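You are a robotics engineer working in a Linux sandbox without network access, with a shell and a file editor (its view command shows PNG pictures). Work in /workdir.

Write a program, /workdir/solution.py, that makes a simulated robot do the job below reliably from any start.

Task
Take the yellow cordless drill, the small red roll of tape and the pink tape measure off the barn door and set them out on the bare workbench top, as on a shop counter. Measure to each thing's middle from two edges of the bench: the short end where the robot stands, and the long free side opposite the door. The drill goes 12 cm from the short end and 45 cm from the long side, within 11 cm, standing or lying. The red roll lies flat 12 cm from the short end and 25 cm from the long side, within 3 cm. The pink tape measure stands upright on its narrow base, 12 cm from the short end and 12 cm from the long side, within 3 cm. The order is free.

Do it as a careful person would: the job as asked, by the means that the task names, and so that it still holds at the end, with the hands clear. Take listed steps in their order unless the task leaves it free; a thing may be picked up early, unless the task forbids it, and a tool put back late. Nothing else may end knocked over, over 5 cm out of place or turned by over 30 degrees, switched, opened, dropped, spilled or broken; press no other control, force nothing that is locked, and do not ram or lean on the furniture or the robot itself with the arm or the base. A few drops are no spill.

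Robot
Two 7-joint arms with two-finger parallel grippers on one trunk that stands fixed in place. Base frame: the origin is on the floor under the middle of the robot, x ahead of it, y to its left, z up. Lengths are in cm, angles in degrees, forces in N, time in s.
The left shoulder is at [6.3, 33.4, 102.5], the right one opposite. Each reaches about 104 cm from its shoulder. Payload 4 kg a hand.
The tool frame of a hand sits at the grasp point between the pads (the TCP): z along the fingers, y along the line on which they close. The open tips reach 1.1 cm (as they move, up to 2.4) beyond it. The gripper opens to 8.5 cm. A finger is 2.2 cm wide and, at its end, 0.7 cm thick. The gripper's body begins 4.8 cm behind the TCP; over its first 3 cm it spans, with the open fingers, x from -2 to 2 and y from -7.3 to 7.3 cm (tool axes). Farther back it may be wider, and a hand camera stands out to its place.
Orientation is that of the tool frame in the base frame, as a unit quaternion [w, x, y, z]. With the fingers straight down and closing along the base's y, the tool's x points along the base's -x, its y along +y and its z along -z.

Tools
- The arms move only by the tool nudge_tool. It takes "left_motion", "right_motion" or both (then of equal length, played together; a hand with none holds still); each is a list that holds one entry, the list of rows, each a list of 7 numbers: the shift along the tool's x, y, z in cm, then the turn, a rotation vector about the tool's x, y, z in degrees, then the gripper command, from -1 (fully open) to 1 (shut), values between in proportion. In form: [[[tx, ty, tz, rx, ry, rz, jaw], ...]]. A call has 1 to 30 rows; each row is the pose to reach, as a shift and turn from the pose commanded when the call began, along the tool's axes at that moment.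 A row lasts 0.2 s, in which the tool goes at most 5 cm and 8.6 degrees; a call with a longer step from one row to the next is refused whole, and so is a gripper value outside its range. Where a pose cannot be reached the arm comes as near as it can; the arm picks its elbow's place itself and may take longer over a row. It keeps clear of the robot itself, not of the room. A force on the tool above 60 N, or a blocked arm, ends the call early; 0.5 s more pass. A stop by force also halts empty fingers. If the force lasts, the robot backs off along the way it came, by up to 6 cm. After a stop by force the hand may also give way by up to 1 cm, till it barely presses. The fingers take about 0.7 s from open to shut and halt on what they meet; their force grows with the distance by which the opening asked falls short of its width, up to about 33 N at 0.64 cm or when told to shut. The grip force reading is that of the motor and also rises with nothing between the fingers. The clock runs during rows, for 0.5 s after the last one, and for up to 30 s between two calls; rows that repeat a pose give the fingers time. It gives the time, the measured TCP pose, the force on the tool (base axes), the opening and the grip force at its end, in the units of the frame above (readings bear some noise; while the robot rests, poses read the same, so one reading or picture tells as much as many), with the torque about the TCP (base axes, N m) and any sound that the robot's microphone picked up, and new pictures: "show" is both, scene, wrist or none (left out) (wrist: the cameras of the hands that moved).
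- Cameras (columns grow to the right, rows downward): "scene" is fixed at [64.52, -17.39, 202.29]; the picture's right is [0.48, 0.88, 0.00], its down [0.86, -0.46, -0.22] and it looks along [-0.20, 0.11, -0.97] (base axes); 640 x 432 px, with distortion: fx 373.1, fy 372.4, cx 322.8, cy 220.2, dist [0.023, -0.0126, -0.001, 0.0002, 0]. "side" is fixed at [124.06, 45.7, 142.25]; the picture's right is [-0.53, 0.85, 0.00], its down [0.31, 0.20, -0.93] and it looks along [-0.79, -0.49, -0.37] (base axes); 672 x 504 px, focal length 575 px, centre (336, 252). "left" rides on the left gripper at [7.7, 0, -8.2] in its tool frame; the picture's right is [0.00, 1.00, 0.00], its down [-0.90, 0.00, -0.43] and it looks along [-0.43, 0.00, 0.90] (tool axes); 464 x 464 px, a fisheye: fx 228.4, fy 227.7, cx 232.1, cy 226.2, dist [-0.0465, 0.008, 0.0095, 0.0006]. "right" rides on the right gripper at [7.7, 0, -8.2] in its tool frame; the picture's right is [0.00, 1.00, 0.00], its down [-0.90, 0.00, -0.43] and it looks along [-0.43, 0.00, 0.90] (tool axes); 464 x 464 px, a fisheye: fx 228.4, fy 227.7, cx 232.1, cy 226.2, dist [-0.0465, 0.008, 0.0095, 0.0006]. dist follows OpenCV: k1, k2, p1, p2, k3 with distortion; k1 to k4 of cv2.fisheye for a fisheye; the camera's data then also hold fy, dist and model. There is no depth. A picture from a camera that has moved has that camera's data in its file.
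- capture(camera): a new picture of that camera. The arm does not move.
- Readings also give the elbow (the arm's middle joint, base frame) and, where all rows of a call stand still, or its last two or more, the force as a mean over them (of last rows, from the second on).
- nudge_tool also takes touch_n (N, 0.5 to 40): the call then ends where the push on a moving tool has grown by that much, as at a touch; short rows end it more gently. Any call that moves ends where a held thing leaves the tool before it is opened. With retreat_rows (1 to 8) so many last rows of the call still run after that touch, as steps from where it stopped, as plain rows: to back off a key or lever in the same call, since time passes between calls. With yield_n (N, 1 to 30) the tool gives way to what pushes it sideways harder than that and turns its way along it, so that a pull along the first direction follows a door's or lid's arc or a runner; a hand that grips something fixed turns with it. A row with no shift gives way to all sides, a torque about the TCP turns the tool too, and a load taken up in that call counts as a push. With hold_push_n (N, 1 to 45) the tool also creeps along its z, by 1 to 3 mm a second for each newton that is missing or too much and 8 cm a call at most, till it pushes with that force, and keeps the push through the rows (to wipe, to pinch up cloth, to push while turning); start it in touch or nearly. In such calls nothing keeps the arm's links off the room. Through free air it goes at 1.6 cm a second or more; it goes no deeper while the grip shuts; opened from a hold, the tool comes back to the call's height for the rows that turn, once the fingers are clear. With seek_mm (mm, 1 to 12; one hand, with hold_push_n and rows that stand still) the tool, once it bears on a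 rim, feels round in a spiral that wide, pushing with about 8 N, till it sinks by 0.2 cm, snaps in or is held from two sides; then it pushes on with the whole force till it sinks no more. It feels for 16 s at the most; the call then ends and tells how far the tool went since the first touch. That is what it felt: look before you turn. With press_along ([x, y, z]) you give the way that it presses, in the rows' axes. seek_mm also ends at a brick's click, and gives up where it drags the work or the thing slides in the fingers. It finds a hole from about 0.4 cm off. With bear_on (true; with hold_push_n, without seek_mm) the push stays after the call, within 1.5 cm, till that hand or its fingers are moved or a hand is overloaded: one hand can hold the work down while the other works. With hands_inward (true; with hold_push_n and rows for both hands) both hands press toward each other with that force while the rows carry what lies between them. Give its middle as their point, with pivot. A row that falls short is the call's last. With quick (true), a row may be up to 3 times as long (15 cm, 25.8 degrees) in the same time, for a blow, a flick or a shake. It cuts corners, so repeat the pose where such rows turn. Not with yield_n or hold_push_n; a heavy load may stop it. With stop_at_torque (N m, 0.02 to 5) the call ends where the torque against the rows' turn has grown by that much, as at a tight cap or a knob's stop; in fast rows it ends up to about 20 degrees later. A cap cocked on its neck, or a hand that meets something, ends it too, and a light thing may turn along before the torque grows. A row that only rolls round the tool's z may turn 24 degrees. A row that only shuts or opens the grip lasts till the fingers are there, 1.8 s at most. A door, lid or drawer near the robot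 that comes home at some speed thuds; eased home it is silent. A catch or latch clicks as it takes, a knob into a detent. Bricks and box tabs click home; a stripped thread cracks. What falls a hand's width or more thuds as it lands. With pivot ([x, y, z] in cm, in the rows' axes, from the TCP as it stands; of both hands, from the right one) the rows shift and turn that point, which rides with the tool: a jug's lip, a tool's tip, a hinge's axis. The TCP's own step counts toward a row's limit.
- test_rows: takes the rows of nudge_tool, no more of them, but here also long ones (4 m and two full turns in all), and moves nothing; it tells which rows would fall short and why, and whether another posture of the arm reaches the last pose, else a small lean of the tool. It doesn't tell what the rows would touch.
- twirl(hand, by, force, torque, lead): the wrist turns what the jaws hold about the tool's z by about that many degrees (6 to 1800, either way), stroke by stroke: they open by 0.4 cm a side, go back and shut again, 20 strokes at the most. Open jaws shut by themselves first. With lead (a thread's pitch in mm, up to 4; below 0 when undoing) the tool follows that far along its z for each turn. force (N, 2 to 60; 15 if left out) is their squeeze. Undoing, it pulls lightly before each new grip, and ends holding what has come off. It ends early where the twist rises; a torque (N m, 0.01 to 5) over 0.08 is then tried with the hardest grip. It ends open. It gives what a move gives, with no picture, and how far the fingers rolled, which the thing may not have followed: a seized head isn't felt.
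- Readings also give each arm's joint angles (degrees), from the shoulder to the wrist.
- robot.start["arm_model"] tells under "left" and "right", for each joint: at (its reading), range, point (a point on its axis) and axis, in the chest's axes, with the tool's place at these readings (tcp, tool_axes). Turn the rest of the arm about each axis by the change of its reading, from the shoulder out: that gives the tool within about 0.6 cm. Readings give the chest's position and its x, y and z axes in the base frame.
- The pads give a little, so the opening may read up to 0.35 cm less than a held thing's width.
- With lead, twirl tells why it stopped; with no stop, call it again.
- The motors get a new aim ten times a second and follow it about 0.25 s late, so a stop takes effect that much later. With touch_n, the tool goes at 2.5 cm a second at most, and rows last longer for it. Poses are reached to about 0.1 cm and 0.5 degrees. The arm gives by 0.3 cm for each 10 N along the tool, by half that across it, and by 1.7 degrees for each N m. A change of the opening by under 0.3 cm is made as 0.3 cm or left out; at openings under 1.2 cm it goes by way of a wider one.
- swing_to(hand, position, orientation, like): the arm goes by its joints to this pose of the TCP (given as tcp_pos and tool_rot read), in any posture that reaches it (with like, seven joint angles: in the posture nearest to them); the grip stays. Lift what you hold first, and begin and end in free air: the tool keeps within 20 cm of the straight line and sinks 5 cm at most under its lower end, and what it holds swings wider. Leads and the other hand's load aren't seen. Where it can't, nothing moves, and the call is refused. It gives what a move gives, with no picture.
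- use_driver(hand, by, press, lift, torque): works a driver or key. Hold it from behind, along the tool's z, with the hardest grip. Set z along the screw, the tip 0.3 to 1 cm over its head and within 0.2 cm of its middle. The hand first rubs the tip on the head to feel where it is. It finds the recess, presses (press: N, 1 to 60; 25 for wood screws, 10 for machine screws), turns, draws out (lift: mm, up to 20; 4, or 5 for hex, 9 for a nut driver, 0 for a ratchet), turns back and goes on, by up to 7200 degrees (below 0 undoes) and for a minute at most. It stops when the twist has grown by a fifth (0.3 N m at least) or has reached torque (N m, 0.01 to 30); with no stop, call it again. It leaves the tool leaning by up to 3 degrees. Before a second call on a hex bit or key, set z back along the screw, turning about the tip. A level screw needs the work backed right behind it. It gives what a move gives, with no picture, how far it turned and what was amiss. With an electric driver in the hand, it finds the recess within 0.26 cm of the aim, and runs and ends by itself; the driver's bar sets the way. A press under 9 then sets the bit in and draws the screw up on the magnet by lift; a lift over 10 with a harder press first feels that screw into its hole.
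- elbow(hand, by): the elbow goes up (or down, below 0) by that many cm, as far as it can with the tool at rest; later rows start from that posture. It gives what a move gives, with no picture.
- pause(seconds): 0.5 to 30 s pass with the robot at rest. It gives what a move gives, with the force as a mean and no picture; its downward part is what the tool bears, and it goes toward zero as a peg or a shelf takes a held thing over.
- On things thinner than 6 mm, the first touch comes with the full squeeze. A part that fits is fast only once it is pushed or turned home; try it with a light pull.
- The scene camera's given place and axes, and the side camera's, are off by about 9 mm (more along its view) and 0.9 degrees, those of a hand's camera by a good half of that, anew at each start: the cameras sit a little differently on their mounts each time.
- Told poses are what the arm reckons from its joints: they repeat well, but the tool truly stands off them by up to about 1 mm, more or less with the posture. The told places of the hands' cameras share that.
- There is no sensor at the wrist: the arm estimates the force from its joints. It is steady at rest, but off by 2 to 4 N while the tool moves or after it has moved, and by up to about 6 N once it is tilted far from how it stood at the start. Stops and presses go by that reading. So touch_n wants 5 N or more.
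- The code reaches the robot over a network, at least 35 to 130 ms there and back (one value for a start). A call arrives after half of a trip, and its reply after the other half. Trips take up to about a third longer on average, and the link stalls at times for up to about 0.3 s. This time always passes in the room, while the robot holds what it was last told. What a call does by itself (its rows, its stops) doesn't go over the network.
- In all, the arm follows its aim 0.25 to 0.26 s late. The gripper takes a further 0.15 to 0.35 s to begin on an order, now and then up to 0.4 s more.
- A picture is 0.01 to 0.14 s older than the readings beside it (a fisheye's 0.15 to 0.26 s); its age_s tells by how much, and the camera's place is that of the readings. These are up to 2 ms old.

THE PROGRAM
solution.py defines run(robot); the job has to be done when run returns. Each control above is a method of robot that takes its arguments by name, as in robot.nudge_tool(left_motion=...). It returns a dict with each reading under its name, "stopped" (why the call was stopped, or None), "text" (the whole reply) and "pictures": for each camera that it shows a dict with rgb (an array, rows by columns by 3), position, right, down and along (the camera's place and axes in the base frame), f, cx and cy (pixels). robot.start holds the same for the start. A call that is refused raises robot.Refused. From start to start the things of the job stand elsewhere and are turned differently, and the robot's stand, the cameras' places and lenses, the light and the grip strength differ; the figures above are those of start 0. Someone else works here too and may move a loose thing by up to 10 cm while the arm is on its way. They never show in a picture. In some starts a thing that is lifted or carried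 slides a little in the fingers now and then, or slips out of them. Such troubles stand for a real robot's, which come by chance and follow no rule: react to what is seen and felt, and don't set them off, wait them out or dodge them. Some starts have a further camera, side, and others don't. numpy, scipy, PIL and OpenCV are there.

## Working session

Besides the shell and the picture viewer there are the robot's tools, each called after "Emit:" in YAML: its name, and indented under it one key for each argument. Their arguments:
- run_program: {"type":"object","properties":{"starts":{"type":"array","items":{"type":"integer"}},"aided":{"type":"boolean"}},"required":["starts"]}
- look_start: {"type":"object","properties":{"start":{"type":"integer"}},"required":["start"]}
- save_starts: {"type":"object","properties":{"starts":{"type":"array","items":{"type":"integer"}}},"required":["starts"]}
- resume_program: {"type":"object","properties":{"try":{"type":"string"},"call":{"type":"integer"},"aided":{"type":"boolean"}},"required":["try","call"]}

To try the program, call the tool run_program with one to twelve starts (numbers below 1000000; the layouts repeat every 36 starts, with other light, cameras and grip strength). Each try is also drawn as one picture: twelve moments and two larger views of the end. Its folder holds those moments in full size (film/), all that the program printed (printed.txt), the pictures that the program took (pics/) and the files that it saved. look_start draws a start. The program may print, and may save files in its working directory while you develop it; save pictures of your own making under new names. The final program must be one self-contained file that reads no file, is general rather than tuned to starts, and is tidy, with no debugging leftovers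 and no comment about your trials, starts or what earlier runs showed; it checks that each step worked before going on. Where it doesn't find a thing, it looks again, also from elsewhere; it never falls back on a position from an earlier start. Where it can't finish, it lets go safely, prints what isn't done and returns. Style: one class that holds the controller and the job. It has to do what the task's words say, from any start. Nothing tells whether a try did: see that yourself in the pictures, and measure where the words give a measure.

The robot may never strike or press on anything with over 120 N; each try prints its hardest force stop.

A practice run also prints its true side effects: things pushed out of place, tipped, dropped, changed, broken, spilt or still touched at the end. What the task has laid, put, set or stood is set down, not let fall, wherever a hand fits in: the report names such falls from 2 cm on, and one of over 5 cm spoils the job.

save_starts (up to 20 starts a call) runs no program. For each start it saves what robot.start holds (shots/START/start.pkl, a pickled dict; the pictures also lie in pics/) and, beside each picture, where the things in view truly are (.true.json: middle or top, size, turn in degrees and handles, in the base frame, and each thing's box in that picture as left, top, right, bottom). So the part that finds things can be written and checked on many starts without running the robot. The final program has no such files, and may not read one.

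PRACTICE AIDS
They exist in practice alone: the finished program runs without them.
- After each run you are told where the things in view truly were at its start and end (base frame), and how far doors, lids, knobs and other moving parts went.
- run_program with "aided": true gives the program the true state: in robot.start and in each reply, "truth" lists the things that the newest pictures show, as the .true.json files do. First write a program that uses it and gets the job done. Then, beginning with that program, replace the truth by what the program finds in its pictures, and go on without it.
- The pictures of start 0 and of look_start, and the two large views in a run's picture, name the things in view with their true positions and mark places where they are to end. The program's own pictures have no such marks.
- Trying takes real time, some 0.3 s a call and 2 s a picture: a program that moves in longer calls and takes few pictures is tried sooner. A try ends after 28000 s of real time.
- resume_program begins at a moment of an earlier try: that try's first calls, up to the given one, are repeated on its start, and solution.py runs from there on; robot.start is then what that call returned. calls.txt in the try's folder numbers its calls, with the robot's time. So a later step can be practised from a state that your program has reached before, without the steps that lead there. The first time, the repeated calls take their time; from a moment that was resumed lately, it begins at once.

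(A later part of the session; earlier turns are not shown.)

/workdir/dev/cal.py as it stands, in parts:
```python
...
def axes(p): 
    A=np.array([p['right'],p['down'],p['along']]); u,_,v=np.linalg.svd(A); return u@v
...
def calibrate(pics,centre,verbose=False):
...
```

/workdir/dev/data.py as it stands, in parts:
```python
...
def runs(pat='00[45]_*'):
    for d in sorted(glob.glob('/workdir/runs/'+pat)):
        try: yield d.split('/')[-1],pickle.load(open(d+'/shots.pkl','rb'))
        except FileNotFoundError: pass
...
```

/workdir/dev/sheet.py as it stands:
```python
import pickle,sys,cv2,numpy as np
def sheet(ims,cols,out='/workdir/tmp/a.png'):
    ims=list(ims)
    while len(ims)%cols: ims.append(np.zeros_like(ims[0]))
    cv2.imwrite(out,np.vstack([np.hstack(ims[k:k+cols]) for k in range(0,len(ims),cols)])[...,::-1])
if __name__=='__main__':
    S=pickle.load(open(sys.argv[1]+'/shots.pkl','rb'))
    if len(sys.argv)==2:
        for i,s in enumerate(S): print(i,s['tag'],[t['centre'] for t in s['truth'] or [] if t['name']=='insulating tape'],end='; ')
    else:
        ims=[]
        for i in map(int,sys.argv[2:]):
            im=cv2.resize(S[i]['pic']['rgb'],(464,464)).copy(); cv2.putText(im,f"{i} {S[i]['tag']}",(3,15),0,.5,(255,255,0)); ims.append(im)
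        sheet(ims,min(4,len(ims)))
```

```bash
cd /workdir; cat dev/exp3.py; for d in runs/006*; do echo $d; cat $d/log.txt | head -60; done
```

```text
import pickle
import numpy as np
from scipy.spatial.transform import Rotation as Rot, Slerp

UP = np.array([0, 0, 1.0])

def facing(yaw, tilt):
    c, s = np.cos(np.radians(yaw)), np.sin(np.radians(yaw))
    ct, st = np.cos(np.radians(tilt)), np.sin(np.radians(tilt))
    return np.array([[ct * c, s, st * c], [ct * s, -c, st * s], [st, 0, -ct]])

def turn(deg):
    return Rot.from_euler('z', deg, degrees=True).as_matrix()

class Job:
    def __init__(self, robot):
        self.robot = robot
        self.now = robot.start
        self.jaw = {'left': -1, 'right': -1}
        self.T = {t['name']: t for t in robot.start['truth']} if not isinstance(robot.start['truth'], dict) else None
        self.shots = []
        self.sh = {h: np.array(robot.start['arm_model'][h]['point'][1]) + robot.start['chest position'] for h in self.jaw}

    def pose(self, hand='right'):
        w, x, y, z = self.now[hand + '_tool_rot']
        return np.array(self.now[hand + '_tcp_pos']), Rot.from_quat([x, y, z, w]).as_matrix()

    def log(self, tag, hand='right'):
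        n = self.now
        print(f"{tag:14s} t={n['time_s']:.1f} p={n[hand+'_tcp_pos']} F={n[hand+'_contact_force']} T={n[hand+'_torque']} w={n[hand+'_gripper_width']} g={n[hand+'_grasp_force']} q={n[hand+'_joint angles']} e={n[hand+'_elbow']} stop={n['stopped']}")
        extra = [l for l in n['text'].split('\n') if not l.startswith(('left_', 'right_', 'chest', 'time_s', 'truth', 'right joints', 'stopped in'))]
        if extra: print('      ', extra)

    def move(self, way, hand='right', step=2.5, spin=6.0, **kw):
        p, R = self.pose(hand)
        poses = []
        for q, S in way:
            d = Rot.from_matrix(R.T @ S).as_rotvec()
            n = int(np.ceil(max(np.linalg.norm(q - p) / step, np.degrees(np.linalg.norm(d)) / spin, 1)))
            poses += [(p + (q - p) * k / n, R @ Rot.from_rotvec(d * k / n).as_matrix()) for k in range(1, n + 1)]
            p, R = q, S
        while poses:
            p, R = self.pose(hand)
            rows = [[*(R.T @ (q - p)), *Rot.from_matrix(R.T @ S).as_rotvec(degrees=True), self.jaw[hand]] for q, S in poses[:24]]
            poses = poses[24:]
            self.now = self.robot.nudge_tool(**{hand + '_motion': [[[float(v) for v in r] for r in rows]]}, **kw)
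            if 'reach' in self.now['text']: self.log('REACH', hand)
            if self.now['stopped']:
                self.log('STOPPED', hand)
                return False
        return True

    def grip(self, jaw):
        self.jaw['right'] = jaw
        self.now = self.robot.nudge_tool(right_motion=[[[0, 0, 0, 0, 0, 0, jaw]] * 3])

    def look(self, tag, cam='right'):
        r = self.robot.capture(camera=cam)
        for t in r.get('truth', []): self.T[t['name']] = t
        self.shots.append(dict(tag=tag, cam=cam, pic=r['pictures'][cam], pose=self.pose(), truth=r.get('truth'), width=self.now['right_gripper_width']))

    def az(self, p, hand='right'):
        d = p - self.sh[hand]
        return np.degrees(np.arctan2(d[1], d[0]))

    def at(self, u, v, z):
        return np.array([*(self.c + u * self.u + v * self.v), z])

    def reach(self, p, R):
        return np.linalg.norm(p - 31 * R[:, 2] - self.sh['right'])

    def tilt_for(self, pts, lo=15):
        for t in range(lo, 70, 1):
            if all(self.reach(p, facing(y, t)) < 70 for p, y in pts): return t
        return 70

    def ik(self, p, R):
        w = p - 30.97 * R[:, 2] - self.sh['right']; a, b = 42.08, 31.43
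        az = np.arctan2(w[1], w[0]); d = np.linalg.norm(w)
        q4 = np.arccos(np.clip((d * d - a * a - b * b) / (2 * a * b), -1, 1))
        q2 = np.arctan2(np.hypot(w[0], w[1]), w[2]) - np.arctan2(b * np.sin(q4), a + b * np.cos(q4))
        M = Rot.from_euler('ZY', [az, q2 + q4]).as_matrix().T @ R @ turn(180)
        s = 1 if M[0, 2] >= 0 else -1
        q5 = -np.arctan2(s * M[1, 2], s * M[0, 2]); q6 = s * np.arccos(np.clip(M[2, 2], -1, 1)); q7 = -np.arctan2(s * M[2, 1], -s * M[2, 0])
        return np.degrees([az, q2, 0, q4, q5, q6, q7])

    def swing(self, p, R):
        x, y, z, w = Rot.from_matrix(R).as_quat(); q = self.ik(p, R)
        try:
            self.now = self.robot.swing_to(hand='right', position=[float(v) for v in p], orientation=[w, x, y, z], like=[float(v) for v in q])
        except self.robot.Refused as e:
            print('REFUSED', e, q.round()); return
        self.log('swing'); print('    want', p.round(2), q.round())

    def shot(self, tag):
        self.now = self.robot.pause(seconds=0.6); self.look(tag)

    def run(self):
        T = self.T
        yaw = np.radians(T['tape measure']['yaw'] - 90)
        self.u = np.array([np.cos(yaw), np.sin(yaw)]); self.v = np.array([self.u[1], -self.u[0]])
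        self.c = np.array(T['cordless drill']['centre'][:2]) + 14.27 * self.u - 74.15 * self.v
        p, R = self.pose('left'); s = self.sh['left']; a0 = self.az(p, 'left')
        r0 = np.hypot(*(p - s)[:2])
        self.move([(np.array([*(s[:2] + (r0 + (36 - r0) * k / 8) * turn(a0 + (70 - a0) * k / 8)[:2, 0]), p[2] + (120 - p[2]) * k / 8]), turn((70 - a0) * k / 8) @ R) for k in range(1, 9)], 'left', step=4, spin=8)
        p, R = self.pose()
        p1 = np.array([p[0], p[1], max(p[2], 124)])
        lean = Rot.from_rotvec(-15 * turn(self.az(p))[:, 1], degrees=True).as_matrix()
        p2 = np.array([p[0], p[1], 129])
        self.move([(p1, R), (p2, lean @ R)]); self.log('rise')
        self.swing(p2, facing(self.az(p), 15))
        for u, v, z, t, roll, tag in ((-6, 58, 127, 25, 0, 'above'), (8, 42, 115, 30, 0, None), (12, 40, 106, 25, -135, 'cal'), (12, 40, 106, 25, -45, 'cal'), (12, 40, 106, 25, 45, 'cal'), (12, 40, 106, 25, 135, 'cal'), (8, 16, 106, 45, 0, 'survey'), (26, 40, 108, 55, 0, 'survey'), (24, 58, 108, 45, -40, 'survey'), (8, 45, 120, 35, 0, None), (-6, 62, 127, 22, -60, 'above'), (-13, 74, 128, 15, 0, 'drill'), (-13, 86, 128, 10, 60, 'drill'), (-3, 84, 127, 18, 0, 'drill')):
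            q = self.at(u, v, z)
            self.swing(q, facing(self.az(q), t) @ turn(roll))
            if tag: self.shot(tag)

def run(robot):
    import sys
    sys.stdout = open('log.txt', 'w', buffering=1)
    j = Job(robot)
    try:
        j.run()
    finally:
        pickle.dump(j.shots, open('shots.pkl', 'wb'))
runs/006_start2
rise           t=7.5 p=[28.69, -24.38, 129.03] F=[0.5, -0.7, 0.8] T=[0.17, -0.01, -0.33] w=8.51 g=0.0 q=[78.2, -20.4, 26.7, 75.6, 17.6, 108.5, 135.6] e=[3.69, -47.19, 141.99] stop=None
swing          t=14.9 p=[28.7, -24.3, 128.99] F=[0.6, -1.2, 1.5] T=[0.24, -0.02, -0.04] w=8.51 g=0.0 q=[20.5, -15.1, 0.2, 74.9, -0.3, 105.1, 1.1] e=[-4.09, -37.3, 143.12] stop=None
    want [ 28.66 -24.34 129.  ] [ 22. -16.   0.  75.   0. 105.   0.]
swing          t=16.9 p=[48.1, -27.95, 126.97] F=[0.6, -0.7, 0.7] T=[0.09, 0.07, 0.09] w=8.51 g=0.0 q=[9.4, -0.3, 2.9, 70.8, -0.2, 84.8, 0.7] e=[5.89, -33.58, 144.58] stop=None
    want [ 48.07 -27.95 127.  ] [ 7. -1.  0. 72. -0. 85.  0.]
swing          t=20.3 p=[62.08, -11.88, 114.94] F=[1.4, -1.3, 0.9] T=[0.19, 0.07, -0.25] w=8.51 g=0.0 q=[20.0, 18.0, -0.6, 73.4, -0.1, 58.5, 0.2] e=[18.4, -29.09, 142.5] stop=None
    want [ 62.07 -11.95 115.  ] [21. 17.  0. 74. -0. 58.  0.]
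swing          t=27.7 p=[66.08, -9.96, 105.97] F=[0.0, -1.3, 0.4] T=[0.33, -0.27, -0.24] w=8.51 g=0.0 q=[19.0, 29.0, -2.9, 70.8, 1.7, 55.3, 134.4] e=[25.39, -26.89, 139.3] stop=None
    want [ 66.07  -9.95 106.  ] [ 21.  28.   0.  72.   0.  55. 135.]
swing          t=34.1 p=[66.06, -9.92, 106.02] F=[0.2, -1.9, 1.7] T=[0.44, -0.18, 0.08] w=8.51 g=0.0 q=[21.5, 28.7, 1.1, 71.0, -0.7, 55.2, 45.6] e=[25.01, -26.11, 139.4] stop=None
    want [ 66.07  -9.95 106.  ] [21. 28.  0. 72.  0. 55. 45.]
swing          t=40.6 p=[66.04, -9.96, 106.0] F=[0.4, -0.5, 1.8] T=[-0.01, -0.05, -0.06] w=8.51 g=0.2 q=[21.5, 28.7, 1.1, 71.1, -0.8, 55.1, -44.2] e=[25.01, -26.11, 139.4] stop=None
    want [ 66.07  -9.95 106.  ] [ 21.  28.   0.  72.   0.  55. -45.]
swing          t=47.0 p=[66.08, -9.91, 106.0] F=[0.4, 0.1, 0.8] T=[-0.03, -0.06, -0.28] w=8.51 g=0.1 q=[22.9, 28.7, 3.3, 71.1, -2.0, 55.2, -133.4] e=[24.9, -25.61, 139.4] stop=None
    want [ 66.07  -9.95 106.  ] [  21.   28.    0.   72.    0.   55. -135.]
swing          t=55.7 p=[62.06, 14.0, 106.03] F=[1.2, -3.5, 1.5] T=[0.4, -0.04, 0.07] w=8.51 g=0.1 q=[39.1, 31.0, -1.2, 78.8, 1.2, 25.1, -0.5] e=[23.2, -19.7, 138.51] stop=None
    want [ 62.07  14.05 106.  ] [40. 31.  0. 79.  0. 25.  0.]
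swing          t=58.6 p=[80.1, -9.91, 107.99] F=[1.2, -2.4, 1.0] T=[0.31, 0.04, -0.22] w=8.51 g=0.0 q=[17.0, 33.4, 0.1, 78.6, -2.8, 13.2, 2.7] e=[28.29, -26.71, 137.61] stop=None
    want [ 80.07  -9.95 108.  ] [17. 33.  0. 80. -0. 12.  0.]
swing          t=62.6 p=[78.03, -27.97, 108.03] F=[1.8, -2.6, 0.9] T=[0.55, 0.08, -0.1] w=8.51 g=0.1 q=[4.2, 28.8, 0.8, 78.8, -1.8, 27.3, 41.7] e=[26.29, -32.12, 139.3] stop=None
    want [ 78.07 -27.95 108.  ] [ 4. 28.  0. 80.  0. 27. 40.]
swing          t=66.6 p=[62.08, -14.94, 120.09] F=[2.3, -2.5, 0.2] T=[0.43, 0.12, 0.06] w=8.51 g=0.1 q=[19.3, 13.3, 2.6, 73.0, -1.6, 58.6, 1.7] e=[15.3, -30.29, 143.38] stop=None
    want [ 62.07 -14.95 120.  ] [18. 13.  0. 74. -0. 58.  0.]
swing          t=70.3 p=[48.02, -31.9, 127.05] F=[1.3, -1.5, 1.3] T=[0.3, 0.2, 0.05] w=8.51 g=0.0 q=[5.3, 1.3, 4.3, 67.9, -0.3, 88.7, 60.5] e=[7.02, -33.4, 144.5] stop=None
    want [ 48.07 -31.95 127.  ] [ 2.  1.  0. 68. -0. 89. 60.]
swing          t=75.3 p=[41.09, -43.96, 128.0] F=[1.6, -1.6, 0.9] T=[0.24, 0.04, -0.18] w=8.51 g=0.0 q=[-3.9, -0.1, 13.8, 65.1, -0.1, 99.9, 0.2] e=[5.99, -33.59, 144.59] stop=None
    want [ 41.07 -43.95 128.  ] [-17.  -0.   0.  65.   0. 100.   0.]
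swing          t=80.3 p=[41.09, -55.98, 128.01] F=[-0.3, -1.9, 0.2] T=[0.39, -0.11, -0.11] w=8.51 g=0.0 q=[-30.3, 12.1, 4.5, 49.6, -1.0, 108.3, -59.4] e=[13.4, -37.9, 143.61] stop=None
    want [ 41.07 -55.95 128.  ] [-34.  11.   0.  51.   0. 108. -60.]
swing          t=85.2 p=[51.09, -53.99, 127.0] F=[1.3, -0.4, 0.2] T=[0.11, -0.12, -0.22] w=8.51 g=0.0 q=[-26.5, 16.6, -2.2, 47.7, 0.6, 98.0, -0.4] e=[16.51, -38.81, 142.8] stop=None
    want [ 51.07 -53.95 127.  ] [-25.  15.   0.  49.   0.  97.   0.]
runs/006_start22
rise           t=6.8 p=[32.69, -18.62, 129.02] F=[-0.2, 1.4, -0.3] T=[-0.29, 0.11, -0.17] w=8.52 g=0.1 q=[28.2, -7.4, 0.4, 69.5, -0.2, 103.0, 152.0] e=[1.5, -36.1, 144.19] stop=None
swing          t=15.1 p=[32.72, -18.59, 128.99] F=[0.1, 0.6, -0.1] T=[-0.14, 0.03, -0.22] w=8.52 g=0.1 q=[27.9, -7.5, 0.1, 69.6, -0.4, 102.8, 1.5] e=[1.4, -36.02, 144.2] stop=None
    want [ 32.7  -18.59 129.  ] [ 29.  -7.   0.  70.  -0. 103.   0.]
swing          t=16.7 p=[43.01, -12.93, 126.91] F=[-0.1, 0.6, 0.0] T=[-0.22, -0.13, -0.08] w=8.52 g=0.1 q=[27.6, -0.8, -0.4, 71.3, -0.4, 84.6, 1.4] e=[5.8, -33.69, 144.6] stop=None
    want [ 42.97 -12.95 127.  ] [29. -1.  0. 71.  0. 85. -0.]
swing          t=20.1 p=[57.0, 3.06, 114.96] F=[0.2, 0.7, 0.8] T=[-0.16, 0.07, -0.34] w=8.52 g=0.1 q=[35.0, 21.8, -0.1, 67.8, -0.2, 60.6, 0.5] e=[19.1, -24.49, 141.6] stop=None
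    want [ 56.97   3.05 115.  ] [36. 22.  0. 68.  0. 60.  0.]
swing          t=27.5 p=[60.99, 5.09, 105.98] F=[0.1, 0.1, 0.7] T=[-0.12, 0.07, -0.16] w=8.52 g=0.2 q=[32.4, 32.7, -4.0, 64.5, 2.7, 57.9, 133.9] e=[25.48, -21.29, 137.91] stop=None
    want [ 60.97   5.05 106.  ] [ 35.  33.   0.  65.   0.  58. 135.]
swing          t=34.0 p=[60.99, 5.06, 105.96] F=[0.2, 0.8, -0.4] T=[-0.15, -0.02, -0.18] w=8.52 g=0.0 q=[34.5, 32.5, 0.1, 64.7, -0.5, 57.8, 45.9] e=[24.91, -20.58, 138.0] stop=None
    want [ 60.97   5.05 106.  ] [35. 33.  0. 65.  0. 58. 45.]
swing          t=40.4 p=[60.98, 5.09, 106.03] F=[0.0, -0.1, -0.2] T=[0.09, -0.05, -0.04] w=8.52 g=0.0 q=[35.0, 32.5, 0.9, 64.5, -0.8, 58.1, -43.9] e=[24.81, -20.5, 137.9] stop=None
    want [ 60.97   5.05 106.  ] [ 35.  33.   0.  65.   0.  58. -45.]
swing          t=46.9 p=[60.95, 5.13, 105.97] F=[-0.1, 0.6, -0.1] T=[-0.08, -0.12, -0.15] w=8.52 g=0.1 q=[36.1, 32.4, 2.7, 64.9, -2.0, 57.7, -133.2] e=[24.59, -20.1, 138.0] stop=None
    want [ 60.97   5.05 106.  ] [  35.   33.    0.   65.    0.   58. -135.]
swing          t=55.6 p=[56.95, 29.04, 106.01] F=[-0.7, 0.0, 0.4] T=[0.04, -0.07, -0.13] w=8.52 g=0.0 q=[49.8, 41.0, -1.4, 60.8, 1.2, 33.1, -0.6] e=[24.19, -12.3, 134.2] stop=None
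    want [ 56.97  29.05 106.  ] [51. 41.  0. 60.  0. 34.  0.]
swing          t=58.7 p=[74.9, 5.03, 108.03] F=[-1.5, 1.4, 0.2] T=[-0.07, -0.14, -0.35] w=8.52 g=0.1 q=[28.4, 34.8, -0.2, 76.0, -2.0, 14.3, 2.3] e=[27.39, -22.02, 136.99] stop=None
    want [ 74.97   5.05 108.  ] [29. 35.  0. 76. -0. 14. -0.]
swing          t=62.7 p=[73.01, -12.96, 107.99] F=[-0.7, 1.1, 0.6] T=[-0.19, 0.16, -0.31] w=8.52 g=0.1 q=[14.3, 26.0, -2.8, 83.4, 1.3, 25.5, 39.8] e=[24.0, -28.98, 140.31] stop=None
    want [ 72.97 -12.95 108.  ] [17. 26.  0. 84.  0. 26. 40.]
swing          t=66.7 p=[56.94, -0.0, 119.99] F=[0.0, 0.5, 0.6] T=[-0.03, 0.16, -0.23] w=8.52 g=0.1 q=[33.5, 16.1, 1.1, 69.3, -0.7, 59.8, 1.0] e=[16.0, -27.01, 142.89] stop=None
    want [5.697e+01 5.000e-02 1.200e+02] [33. 16.  0. 69.  0. 60.  0.]
swing          t=70.5 p=[42.97, -16.94, 127.0] F=[0.6, 1.0, -0.3] T=[-0.01, -0.05, -0.29] w=8.52 g=0.1 q=[22.2, -0.8, -0.7, 70.0, -0.4, 88.9, 61.3] e=[5.59, -33.71, 144.59] stop=None
    want [ 42.97 -16.95 127.  ] [24. -1.  0. 70. -0. 89. 60.]
swing          t=75.4 p=[35.95, -28.95, 128.0] F=[0.3, 1.3, -0.7] T=[-0.21, 0.08, -0.13] w=8.52 g=0.1 q=[11.2, -8.4, 2.9, 72.4, 0.5, 100.9, 0.5] e=[0.1, -34.7, 144.09] stop=None
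    want [ 35.97 -28.95 128.  ] [  9.  -8.   0.  72.  -0. 101.   0.]
swing          t=80.7 p=[35.98, -40.96, 128.03] F=[0.1, 0.8, -0.3] T=[-0.16, 0.05, -0.03] w=8.52 g=0.1 q=[-8.0, -3.5, 6.4, 67.0, 0.5, 106.6, -59.5] e=[3.41, -33.2, 144.48] stop=None
    want [ 35.97 -40.95 128.  ] [-14.  -4.   0.  67.  -0. 107. -60.]
swing          t=85.7 p=[46.0, -38.94, 127.02] F=[-0.1, 0.4, 0.1] T=[-0.1, -0.04, -0.1] w=8.52 g=0.0 q=[-4.7, 2.3, 4.6, 65.4, -0.7, 94.3, 1.3] e=[7.71, -33.7, 144.5] stop=None
    want [ 45.97 -38.95 127.  ] [-8.  2.  0. 66.  0. 94.  0.]
runs/006_start7
rise           t=9.1 p=[6.84, -68.03, 129.03] F=[-0.9, 0.2, -0.4] T=[-0.09, -0.01, -0.08] w=8.51 g=0.1 q=[-69.3, -1.8, 18.8, 64.4, 0.5, 102.4, -91.7] e=[5.1, -32.21, 144.5] stop=None
swing          t=14.5 p=[6.83, -67.97, 129.01] F=[-0.2, 0.0, -0.2] T=[0.01, -0.01, 0.0] w=8.51 g=0.0 q=[-80.6, -1.6, 8.4, 64.4, -0.3, 102.1, 1.1] e=[5.29, -32.0, 144.49] stop=None
    want [  6.89 -67.97 129.  ] [-88.  -2.   0.  64.   0. 102.   0.]
swing          t=17.1 p=[21.28, -46.58, 127.0] F=[-1.2, 0.3, 0.7] T=[-0.01, -0.17, 0.17] w=8.51 g=0.1 q=[-38.8, -28.3, 1.3, 88.7, 0.9, 94.7, 0.0] e=[-9.91, -20.92, 139.49] stop=None
    want [ 21.27 -46.63 127.  ] [-40. -28.   0.  89.  -0.  94.   0.]
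swing          t=21.1 p=[42.5, -45.24, 114.96] F=[-1.0, -0.3, 0.7] T=[0.07, -0.09, 0.12] w=8.51 g=0.0 q=[-18.6, -11.3, 0.4, 104.8, -0.4, 56.7, 1.1] e=[-2.01, -30.91, 143.69] stop=None
    want [ 42.48 -45.21 115.  ] [-18. -11.   0. 105.  -0.  56.   0.]
swing          t=28.6 p=[46.75, -46.64, 106.01] F=[-0.6, -1.1, 0.5] T=[0.28, 0.07, 0.05] w=8.51 g=0.0 q=[-13.3, 0.3, 5.7, 109.1, -0.6, 45.8, 136.2] e=[6.1, -33.59, 144.6] stop=None
    want [ 46.72 -46.63 106.  ] [-18.   1.   0. 109.  -0.  45. 135.]
swing          t=35.1 p=[46.72, -46.59, 105.99] F=[-0.5, -0.4, 0.2] T=[0.21, 0.04, 0.22] w=8.51 g=0.0 q=[-12.8, 0.2, 6.0, 109.3, -0.2, 45.6, 45.7] e=[6.1, -33.59, 144.6] stop=None
    want [ 46.72 -46.63 106.  ] [-18.   1.   0. 109.  -0.  45.  45.]
swing          t=41.7 p=[46.72, -46.67, 106.0] F=[-0.2, 0.7, 1.6] T=[0.05, 0.18, 0.04] w=8.51 g=0.0 q=[-12.5, 0.0, 6.5, 109.6, -0.6, 45.1, -43.6] e=[5.9, -33.49, 144.59] stop=None
    want [ 46.72 -46.63 106.  ] [-18.   1.   0. 109.  -0.  45. -45.]
swing          t=48.2 p=[46.74, -46.61, 105.95] F=[0.1, 1.1, 0.8] T=[-0.03, 0.08, 0.11] w=8.51 g=0.0 q=[-12.1, 0.2, 6.8, 109.4, -0.4, 45.5, -133.9] e=[6.09, -33.6, 144.58] stop=None
    want [ 46.72 -46.63 106.  ] [ -18.    1.    0.  109.   -0.   45. -135.]
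swing          t=57.0 p=[60.84, -26.79, 106.0] F=[0.5, 1.1, 0.1] T=[-0.04, 0.02, -0.03] w=8.51 g=0.0 q=[5.6, 8.7, -0.8, 112.5, 0.6, 13.6, -0.4] e=[12.4, -32.91, 144.1] stop=None
    want [ 60.87 -26.83 106.  ] [  7.   9.   0. 111.   0.  14.   0.]
swing          t=60.6 p=[56.58, -56.56, 108.01] F=[0.6, -0.6, -0.3] T=[0.16, 0.12, 0.03] w=8.51 g=0.0 q=[-29.6, 7.0, -4.6, 118.9, 1.6, -0.7, -1.1] e=[10.2, -35.99, 144.2] stop=None
    want [ 56.62 -56.53 108.  ] [-25.   7.   0. 119.   0.  -1.  -0.]
swing          t=65.0 p=[42.48, -67.83, 108.02] F=[0.5, -0.1, -0.6] T=[0.12, 0.21, -0.09] w=8.51 g=0.0 q=[-53.5, 1.2, -9.3, 116.7, -2.0, 16.9, 42.7] e=[6.02, -34.0, 144.51] stop=None
    want [ 42.48 -67.84 108.  ] [-43.   1.   0. 116.   0.  17.  40.]
swing          t=69.2 p=[40.35, -47.31, 120.04] F=[-0.2, 0.0, -0.6] T=[0.08, -0.21, -0.07] w=8.51 g=0.0 q=[-21.3, -16.5, 1.3, 101.9, 0.2, 59.5, 0.7] e=[-5.29, -29.22, 142.79] stop=None
    want [ 40.36 -47.34 120.  ] [-22. -16.   0. 101.   0.  59.   0.]
swing          t=73.0 p=[18.45, -49.41, 127.04] F=[-0.5, -0.2, 1.3] T=[0.23, 0.01, -0.06] w=8.51 g=0.2 q=[-49.9, -26.0, 1.5, 86.6, 0.8, 97.4, 60.0] e=[-6.31, -19.31, 140.29] stop=None
    want [ 18.44 -49.46 127.  ] [-52. -26.   0.  87.  -0.  97.  60.]
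swing          t=78.1 p=[4.98, -52.97, 127.98] F=[-0.6, 0.3, 0.4] T=[0.1, 0.02, 0.03] w=8.51 g=0.2 q=[-87.0, -21.0, 3.0, 80.2, 1.5, 105.8, -1.0] e=[4.69, -18.0, 141.79] stop=None
    want [  5.   -52.99 128.  ] [-91. -21.   0.  80.   0. 106.  -0.]
swing          t=83.0 p=[-3.53, -61.48, 128.02] F=[0.2, 1.0, -0.2] T=[-0.11, 0.22, 0.11] w=8.51 g=0.1 q=[-101.9, -4.8, 6.0, 68.3, 0.5, 106.6, -59.7] e=[6.18, -29.5, 144.43] stop=None
    want [ -3.48 -61.48 128.  ] [-108.   -5.    0.   68.   -0.  107.  -60.]
swing          t=88.1 p=[5.0, -67.13, 127.06] F=[-2.5, 2.4, 1.1] T=[-0.35, -0.17, 0.11] w=8.51 g=0.1 q=[-87.4, -6.0, 4.1, 73.2, 0.1, 94.9, 0.7] e=[5.31, -28.7, 144.31] stop=None
    want [  5.   -67.13 127.  ] [-91.  -6.   0.  74.  -0.  95.   0.]
```

```bash
cd /workdir; cat dev/exp2.py
```

```text
import pickle
import numpy as np
from scipy.spatial.transform import Rotation as Rot, Slerp

UP = np.array([0, 0, 1.0])

def facing(yaw, tilt):
    c, s = np.cos(np.radians(yaw)), np.sin(np.radians(yaw))
    ct, st = np.cos(np.radians(tilt)), np.sin(np.radians(tilt))
    return np.array([[ct * c, s, st * c], [ct * s, -c, st * s], [st, 0, -ct]])

def turn(deg):
    return Rot.from_euler('z', deg, degrees=True).as_matrix()

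class Job:
    def __init__(self, robot):
        self.robot = robot
        self.now = robot.start
        self.jaw = {'left': -1, 'right': -1}
        self.T = {t['name']: t for t in robot.start['truth']} if not isinstance(robot.start['truth'], dict) else None
        self.shots = []
        self.sh = {h: np.array(robot.start['arm_model'][h]['point'][1]) + robot.start['chest position'] for h in self.jaw}

    def pose(self, hand='right'):
        w, x, y, z = self.now[hand + '_tool_rot']
        return np.array(self.now[hand + '_tcp_pos']), Rot.from_quat([x, y, z, w]).as_matrix()

    def log(self, tag, hand='right'):
        n = self.now
        print(f"{tag:14s} t={n['time_s']:.1f} p={n[hand+'_tcp_pos']} F={n[hand+'_contact_force']} T={n[hand+'_torque']} w={n[hand+'_gripper_width']} g={n[hand+'_grasp_force']} q={n[hand+'_joint angles']} e={n[hand+'_elbow']} stop={n['stopped']}")
        extra = [l for l in n['text'].split('\n') if not l.startswith(('left_', 'right_', 'chest', 'time_s', 'truth', 'right joints', 'stopped in'))]
        if extra: print('      ', extra)

    def move(self, way, hand='right', step=2.5, spin=6.0, **kw):
        p, R = self.pose(hand)
        poses = []
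        for q, S in way:
            d = Rot.from_matrix(R.T @ S).as_rotvec()
            n = int(np.ceil(max(np.linalg.norm(q - p) / step, np.degrees(np.linalg.norm(d)) / spin, 1)))
            poses += [(p + (q - p) * k / n, R @ Rot.from_rotvec(d * k / n).as_matrix()) for k in range(1, n + 1)]
            p, R = q, S
        while poses:
            p, R = self.pose(hand)
            rows = [[*(R.T @ (q - p)), *Rot.from_matrix(R.T @ S).as_rotvec(degrees=True), self.jaw[hand]] for q, S in poses[:24]]
            poses = poses[24:]
            self.now = self.robot.nudge_tool(**{hand + '_motion': [[[float(v) for v in r] for r in rows]]}, **kw)
            if 'reach' in self.now['text']: self.log('REACH', hand)
            if self.now['stopped']:
                self.log('STOPPED', hand)
                return False
        return True

    def grip(self, jaw):
        self.jaw['right'] = jaw
        self.now = self.robot.nudge_tool(right_motion=[[[0, 0, 0, 0, 0, 0, jaw]] * 3])

    def look(self, tag, cam='right'):
        r = self.robot.capture(camera=cam)
        for t in r.get('truth', []): self.T[t['name']] = t
        self.shots.append(dict(tag=tag, cam=cam, pic=r['pictures'][cam], pose=self.pose(), truth=r.get('truth'), width=self.now['right_gripper_width']))

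    def az(self, p, hand='right'):
        d = p - self.sh[hand]
        return np.degrees(np.arctan2(d[1], d[0]))

    def at(self, u, v, z):
        return np.array([*(self.c + u * self.u + v * self.v), z])

    def reach(self, p, R):
        return np.linalg.norm(p - 31 * R[:, 2] - self.sh['right'])

    def tilt_for(self, pts, lo=15):
        for t in range(lo, 70, 1):
            if all(self.reach(p, facing(y, t)) < 70 for p, y in pts): return t
        return 70

    def aim(self, name):
        t = self.T[name]; g = np.array(t['centre'])
        if name == 'cordless drill':
            yaw = t['yaw'] - 90; g[2] += 7.6
            return g + 1.3 * turn(yaw)[:, 0], yaw
        if name == 'tape measure':
            yaw = (t['yaw'] - self.az(g)) % 180 - 90 + self.az(g)
            return g + 0.5 * UP, yaw
        return g + 1.0 * UP, self.az(g)

    def carry(self, name, via, goal):
        for attempt in range(4):
            g, yaw = self.aim(name)
            if abs(self.T[name]['tilt'] - (90 if name == 'cordless drill' else 0)) > 15 and not (name == 'insulating tape' and self.T[name]['tilt'] > 165):
                print('FALLEN', self.T[name]); return
            gyaw = self.az(goal)
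            tilt = self.tilt_for([(g + 2 * UP, yaw), (goal + 3 * UP, gyaw)], 18)
            print(name, 'tilt', tilt)
            R = facing(yaw, tilt)
            p, R0 = self.pose()
            far = g - 14 * R[:, 2]
            self.move([(np.array([far[0], far[1], max(p[2] - 3, far[2])]), R), (far, R)])
            moved = False
            for d in (14, 7, 0):
                if d < 14: self.move([(g - d * R[:, 2], R)], step=1.5, touch_n=8)
                self.look(name + ' %d' % d)
                if np.linalg.norm(self.aim(name)[0] - g) > 0.3:
                    print('MOVED at', d, g, self.T[name]); moved = True
                    break
            if moved:
                self.move([(far, R)]); continue
            self.log(name + ' at')
            self.grip(1); self.log(name + ' shut')
            zt = g[2] + 1.5 + max(0, 90.4 - self.T[name]['foot_top_z'][0] - (4.5 if name == 'cordless drill' else 0))
            ok = self.move([(np.array([g[0], g[1], zt]), R)], step=0.5); self.log(name + ' lift')
            if ok:
                self.look(name + ' held'); print('     ', self.T.get(name))
                pts = [np.array([*q[:2], zt]) for q in via if np.linalg.norm(q[:2] - goal[:2]) < np.linalg.norm(g[:2] - goal[:2])]
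                way = [(q, facing(self.az(q), tilt)) for q in pts] + [(goal + 3 * UP, facing(gyaw, tilt))]
                ok = self.move(way, step=2, spin=4); self.log(name + ' over')
            self.look(name + ' over'); print('     ', self.T.get(name))
            if ok:
                self.move([(goal - 2.5 * UP, facing(gyaw, tilt))], step=0.3, touch_n=12 if name == 'cordless drill' else 6); self.log(name + ' down')
            else:
                self.now = self.robot.pause(seconds=1.5); self.look('slip scene', 'scene'); print('SLIP', self.T.get(name))
            self.grip(-1)
            p, R = self.pose()
            self.move([(p - 8 * R[:, 2], R), (p - 14 * R[:, 2], R)]); self.look(name + ' off')
            print('     ', self.T.get(name), 'goal', goal)
            if ok: return

    def run(self):
        T = self.T
        yaw = np.radians(T['tape measure']['yaw'] - 90)
        self.u = np.array([np.cos(yaw), np.sin(yaw)]); self.v = np.array([self.u[1], -self.u[0]])
        self.c = np.array(T['cordless drill']['centre'][:2]) + 14.27 * self.u - 74.15 * self.v
        self.look('scene0', 'scene')
        p, R = self.pose('left'); s = self.sh['left']; a0 = self.az(p, 'left')
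        r0 = np.hypot(*(p - s)[:2])
        self.move([(np.array([*(s[:2] + (r0 + (36 - r0) * k / 8) * turn(a0 + (70 - a0) * k / 8)[:2, 0]), p[2] + (120 - p[2]) * k / 8]), turn((70 - a0) * k / 8) @ R) for k in range(1, 9)], 'left', step=4, spin=8)
        self.log('left away', 'left')
        self.look('start')
        p, R = self.pose()
        p1 = np.array([p[0], p[1], max(p[2], 124)])
        lean = Rot.from_rotvec(-15 * turn(self.az(p))[:, 1], degrees=True).as_matrix()
        self.move([(p1, R), (p1 + 3 * UP, lean @ R)]); self.log('rise')
        self.now = self.robot.elbow(hand='right', by=6); self.log('elbow')
        j7 = self.now['right_joint angles'][6]
        print('yaw0', self.az(p), j7)
        q = self.at(4, 55, 125)
        a = self.az(q)
        R0 = facing(a, 30) @ turn(-j7)
        q2 = self.at(10, 40, 110); a = self.az(q2)
        self.move([(q, R0), (q2, facing(a, 25) @ turn(-j7))]); self.log('calib'); self.look('cal0')
        for k in (1, 2, 3):
            self.move([(q2, facing(a, 25) @ turn(-j7 * (1 - k / 3)))], spin=12); self.look('cal%d' % k)
        for u, v, z, t in ((4, 16, 106, 40), (22, 42, 110, 50)):
            q = self.at(u, v, z)
            self.move([(q, facing(self.az(q), t))]); self.log('survey'); self.look('survey')
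        self.look('scene1', 'scene')
        q = self.at(0, 60, 126)
        self.move([(self.at(4, 45, 123), facing(self.az(q), 35)), (q, facing(self.az(q), 22))]); self.log('above'); self.look('above')
        self.carry('cordless drill', [self.at(-8, 82, 114.5), self.at(6, 104, 114.5)], self.at(6, 104, 111.7))
        self.look('scene2', 'scene')
        names = sorted(('insulating tape', 'tape measure'), key=lambda n: np.linalg.norm(T[n]['centre'] - self.sh['right']))
        for n in names:
            goal = self.at(12, 12, 90) if n == 'tape measure' else self.at(12, 25, 87.9)
            p, R = self.pose()
            q = self.at(15, 60, 112)
            self.move([(np.array([p[0], p[1], max(p[2], 106)]), R), (q + (max(p[2], 112) - 112) * UP, facing(self.az(q), 35))])
            self.carry(n, [self.at(15, 66, 0), self.at(14, 52, 0)], goal)
        p, R = self.pose()
        q = self.at(5, 65, 124)
        self.move([(np.array([p[0], p[1], 106]), R), (q, facing(self.az(q), 25))])
        self.look('scene3', 'scene')
        self.carry('cordless drill', [self.at(7, 88, 114.5), self.at(10, 50, 114.5)], self.at(12, 45, 108.6))
        self.look('scene4', 'scene')

def run(robot):
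    j = Job(robot)
    try:
        j.run()
    finally:
        pickle.dump(j.shots, open('shots.pkl', 'wb'))
```

```bash
cd /workdir; cat > tmp/c1.py <<'E'
import sys; sys.path.insert(0,'/workdir/dev')
from cal import *
out={}
for r,S in runs('006_*'):
    t0=time.time()
    V=[s for s in S if s['tag'].startswith(('cal','survey','above'))]
    pics=[s['pic'] for s in V]
    print([round(p.get('age_s',-1),2) for p in pics])
    x,P,n,med=calibrate(pics,V[1]['pose'][0])
    lo=P[(P[:,2]>84)&(P[:,2]<87.5),2]; hi=P[(P[:,2]>89.8)&(P[:,2]<92),2]
    print(r,x.round(2),n,len(P),round(med,3),len(lo),np.median(lo).round(2),len(hi),np.median(hi).round(2),round(time.time()-t0,1))
    for s in V:
        p,R=s['pose']; q=s['pic']
        print('   ',s['tag'],(R.T@(q['position']-p)).round(2), Rot.from_matrix(axes(q)@R).as_rotvec(degrees=True).round(2))
E
python3 tmp/c1.py; python3 dev/sheet.py runs/006_start2 0 1 2 3 4 5 6 7 8 9 10 11
```

```text
[0.25, 0.23, 0.23, 0.25, 0.23, 0.25, 0.25, 0.23, 0.24]
006_start2 [-0.13  0.31  0.13 -0.1   0.57  0.25] 1638 1094 0.084 956 86.03 88 90.43 1.2
    above [ 7.69  0.12 -8.14] [ 20.11  19.94 -88.47]
    cal [ 7.62 -0.11 -8.13] [ 19.88  20.04 -88.45]
    cal [ 7.58  0.09 -8.15] [ 19.97  20.05 -88.41]
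    cal [ 7.75  0.1  -8.14] [ 20.09  19.91 -88.48]
    cal [ 7.79 -0.07 -8.13] [ 19.98  19.82 -88.43]
    survey [ 7.66  0.1  -8.2 ] [ 20.1   20.03 -88.43]
    survey [ 7.65  0.13 -8.14] [ 20.18  20.   -88.33]
    survey [ 7.59  0.1  -8.14] [ 20.09  20.05 -88.44]
    above [ 7.6   0.1  -8.12] [ 19.99  20.15 -88.43]
[0.26, 0.26, 0.25, 0.24, 0.25, 0.23, 0.25, 0.23, 0.26]
006_start22 [ 0.58  0.37 -0.17 -0.23  0.01 -0.29] 2313 1663 0.072 1535 86.07 63 90.51 1.0
    above [ 7.54  0.01 -8.19] [ 20.11  19.95 -88.44]
    cal [ 7.79 -0.12 -8.23] [ 19.94  20.16 -88.41]
    cal [ 7.57 -0.09 -8.21] [ 20.09  20.08 -88.45]
    cal [ 7.6   0.13 -8.22] [ 19.96  19.88 -88.44]
    cal [ 7.82  0.08 -8.22] [ 19.84  19.93 -88.47]
    survey [ 7.55 -0.05 -8.25] [ 20.17  19.84 -88.44]
    survey [ 7.56  0.02 -8.27] [ 20.06  19.92 -88.37]
    survey [ 7.57 -0.01 -8.25] [ 20.14  20.03 -88.38]
    above [ 7.59 -0.1  -8.17] [ 20.07  20.12 -88.4 ]
[0.22, 0.23, 0.2, 0.21, 0.23, 0.22, 0.24, 0.22, 0.21]
006_start7 [-0.09 -0.01  0.1  -0.31 -0.33 -0.07] 2184 1498 0.077 1351 86.05 100 90.42 0.9
    above [ 7.57  0.06 -8.21] [ 19.95  19.97 -88.48]
    cal [ 7.77 -0.07 -8.21] [ 19.87  20.08 -88.35]
    cal [ 7.62 -0.11 -8.21] [ 20.02  19.89 -88.34]
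    cal [ 7.57  0.07 -8.2 ] [ 20.    20.01 -88.36]
    cal [ 7.77  0.12 -8.24] [ 19.95  19.96 -88.45]
    survey [ 7.61 -0.08 -8.22] [ 19.99  19.92 -88.37]
    survey [ 7.59  0.04 -8.25] [ 19.99  19.99 -88.38]
    survey [ 7.56  0.   -8.21] [ 19.96  19.97 -88.36]
    above [ 7.58 -0.05 -8.18] [ 20.05  19.96 -88.48]
```

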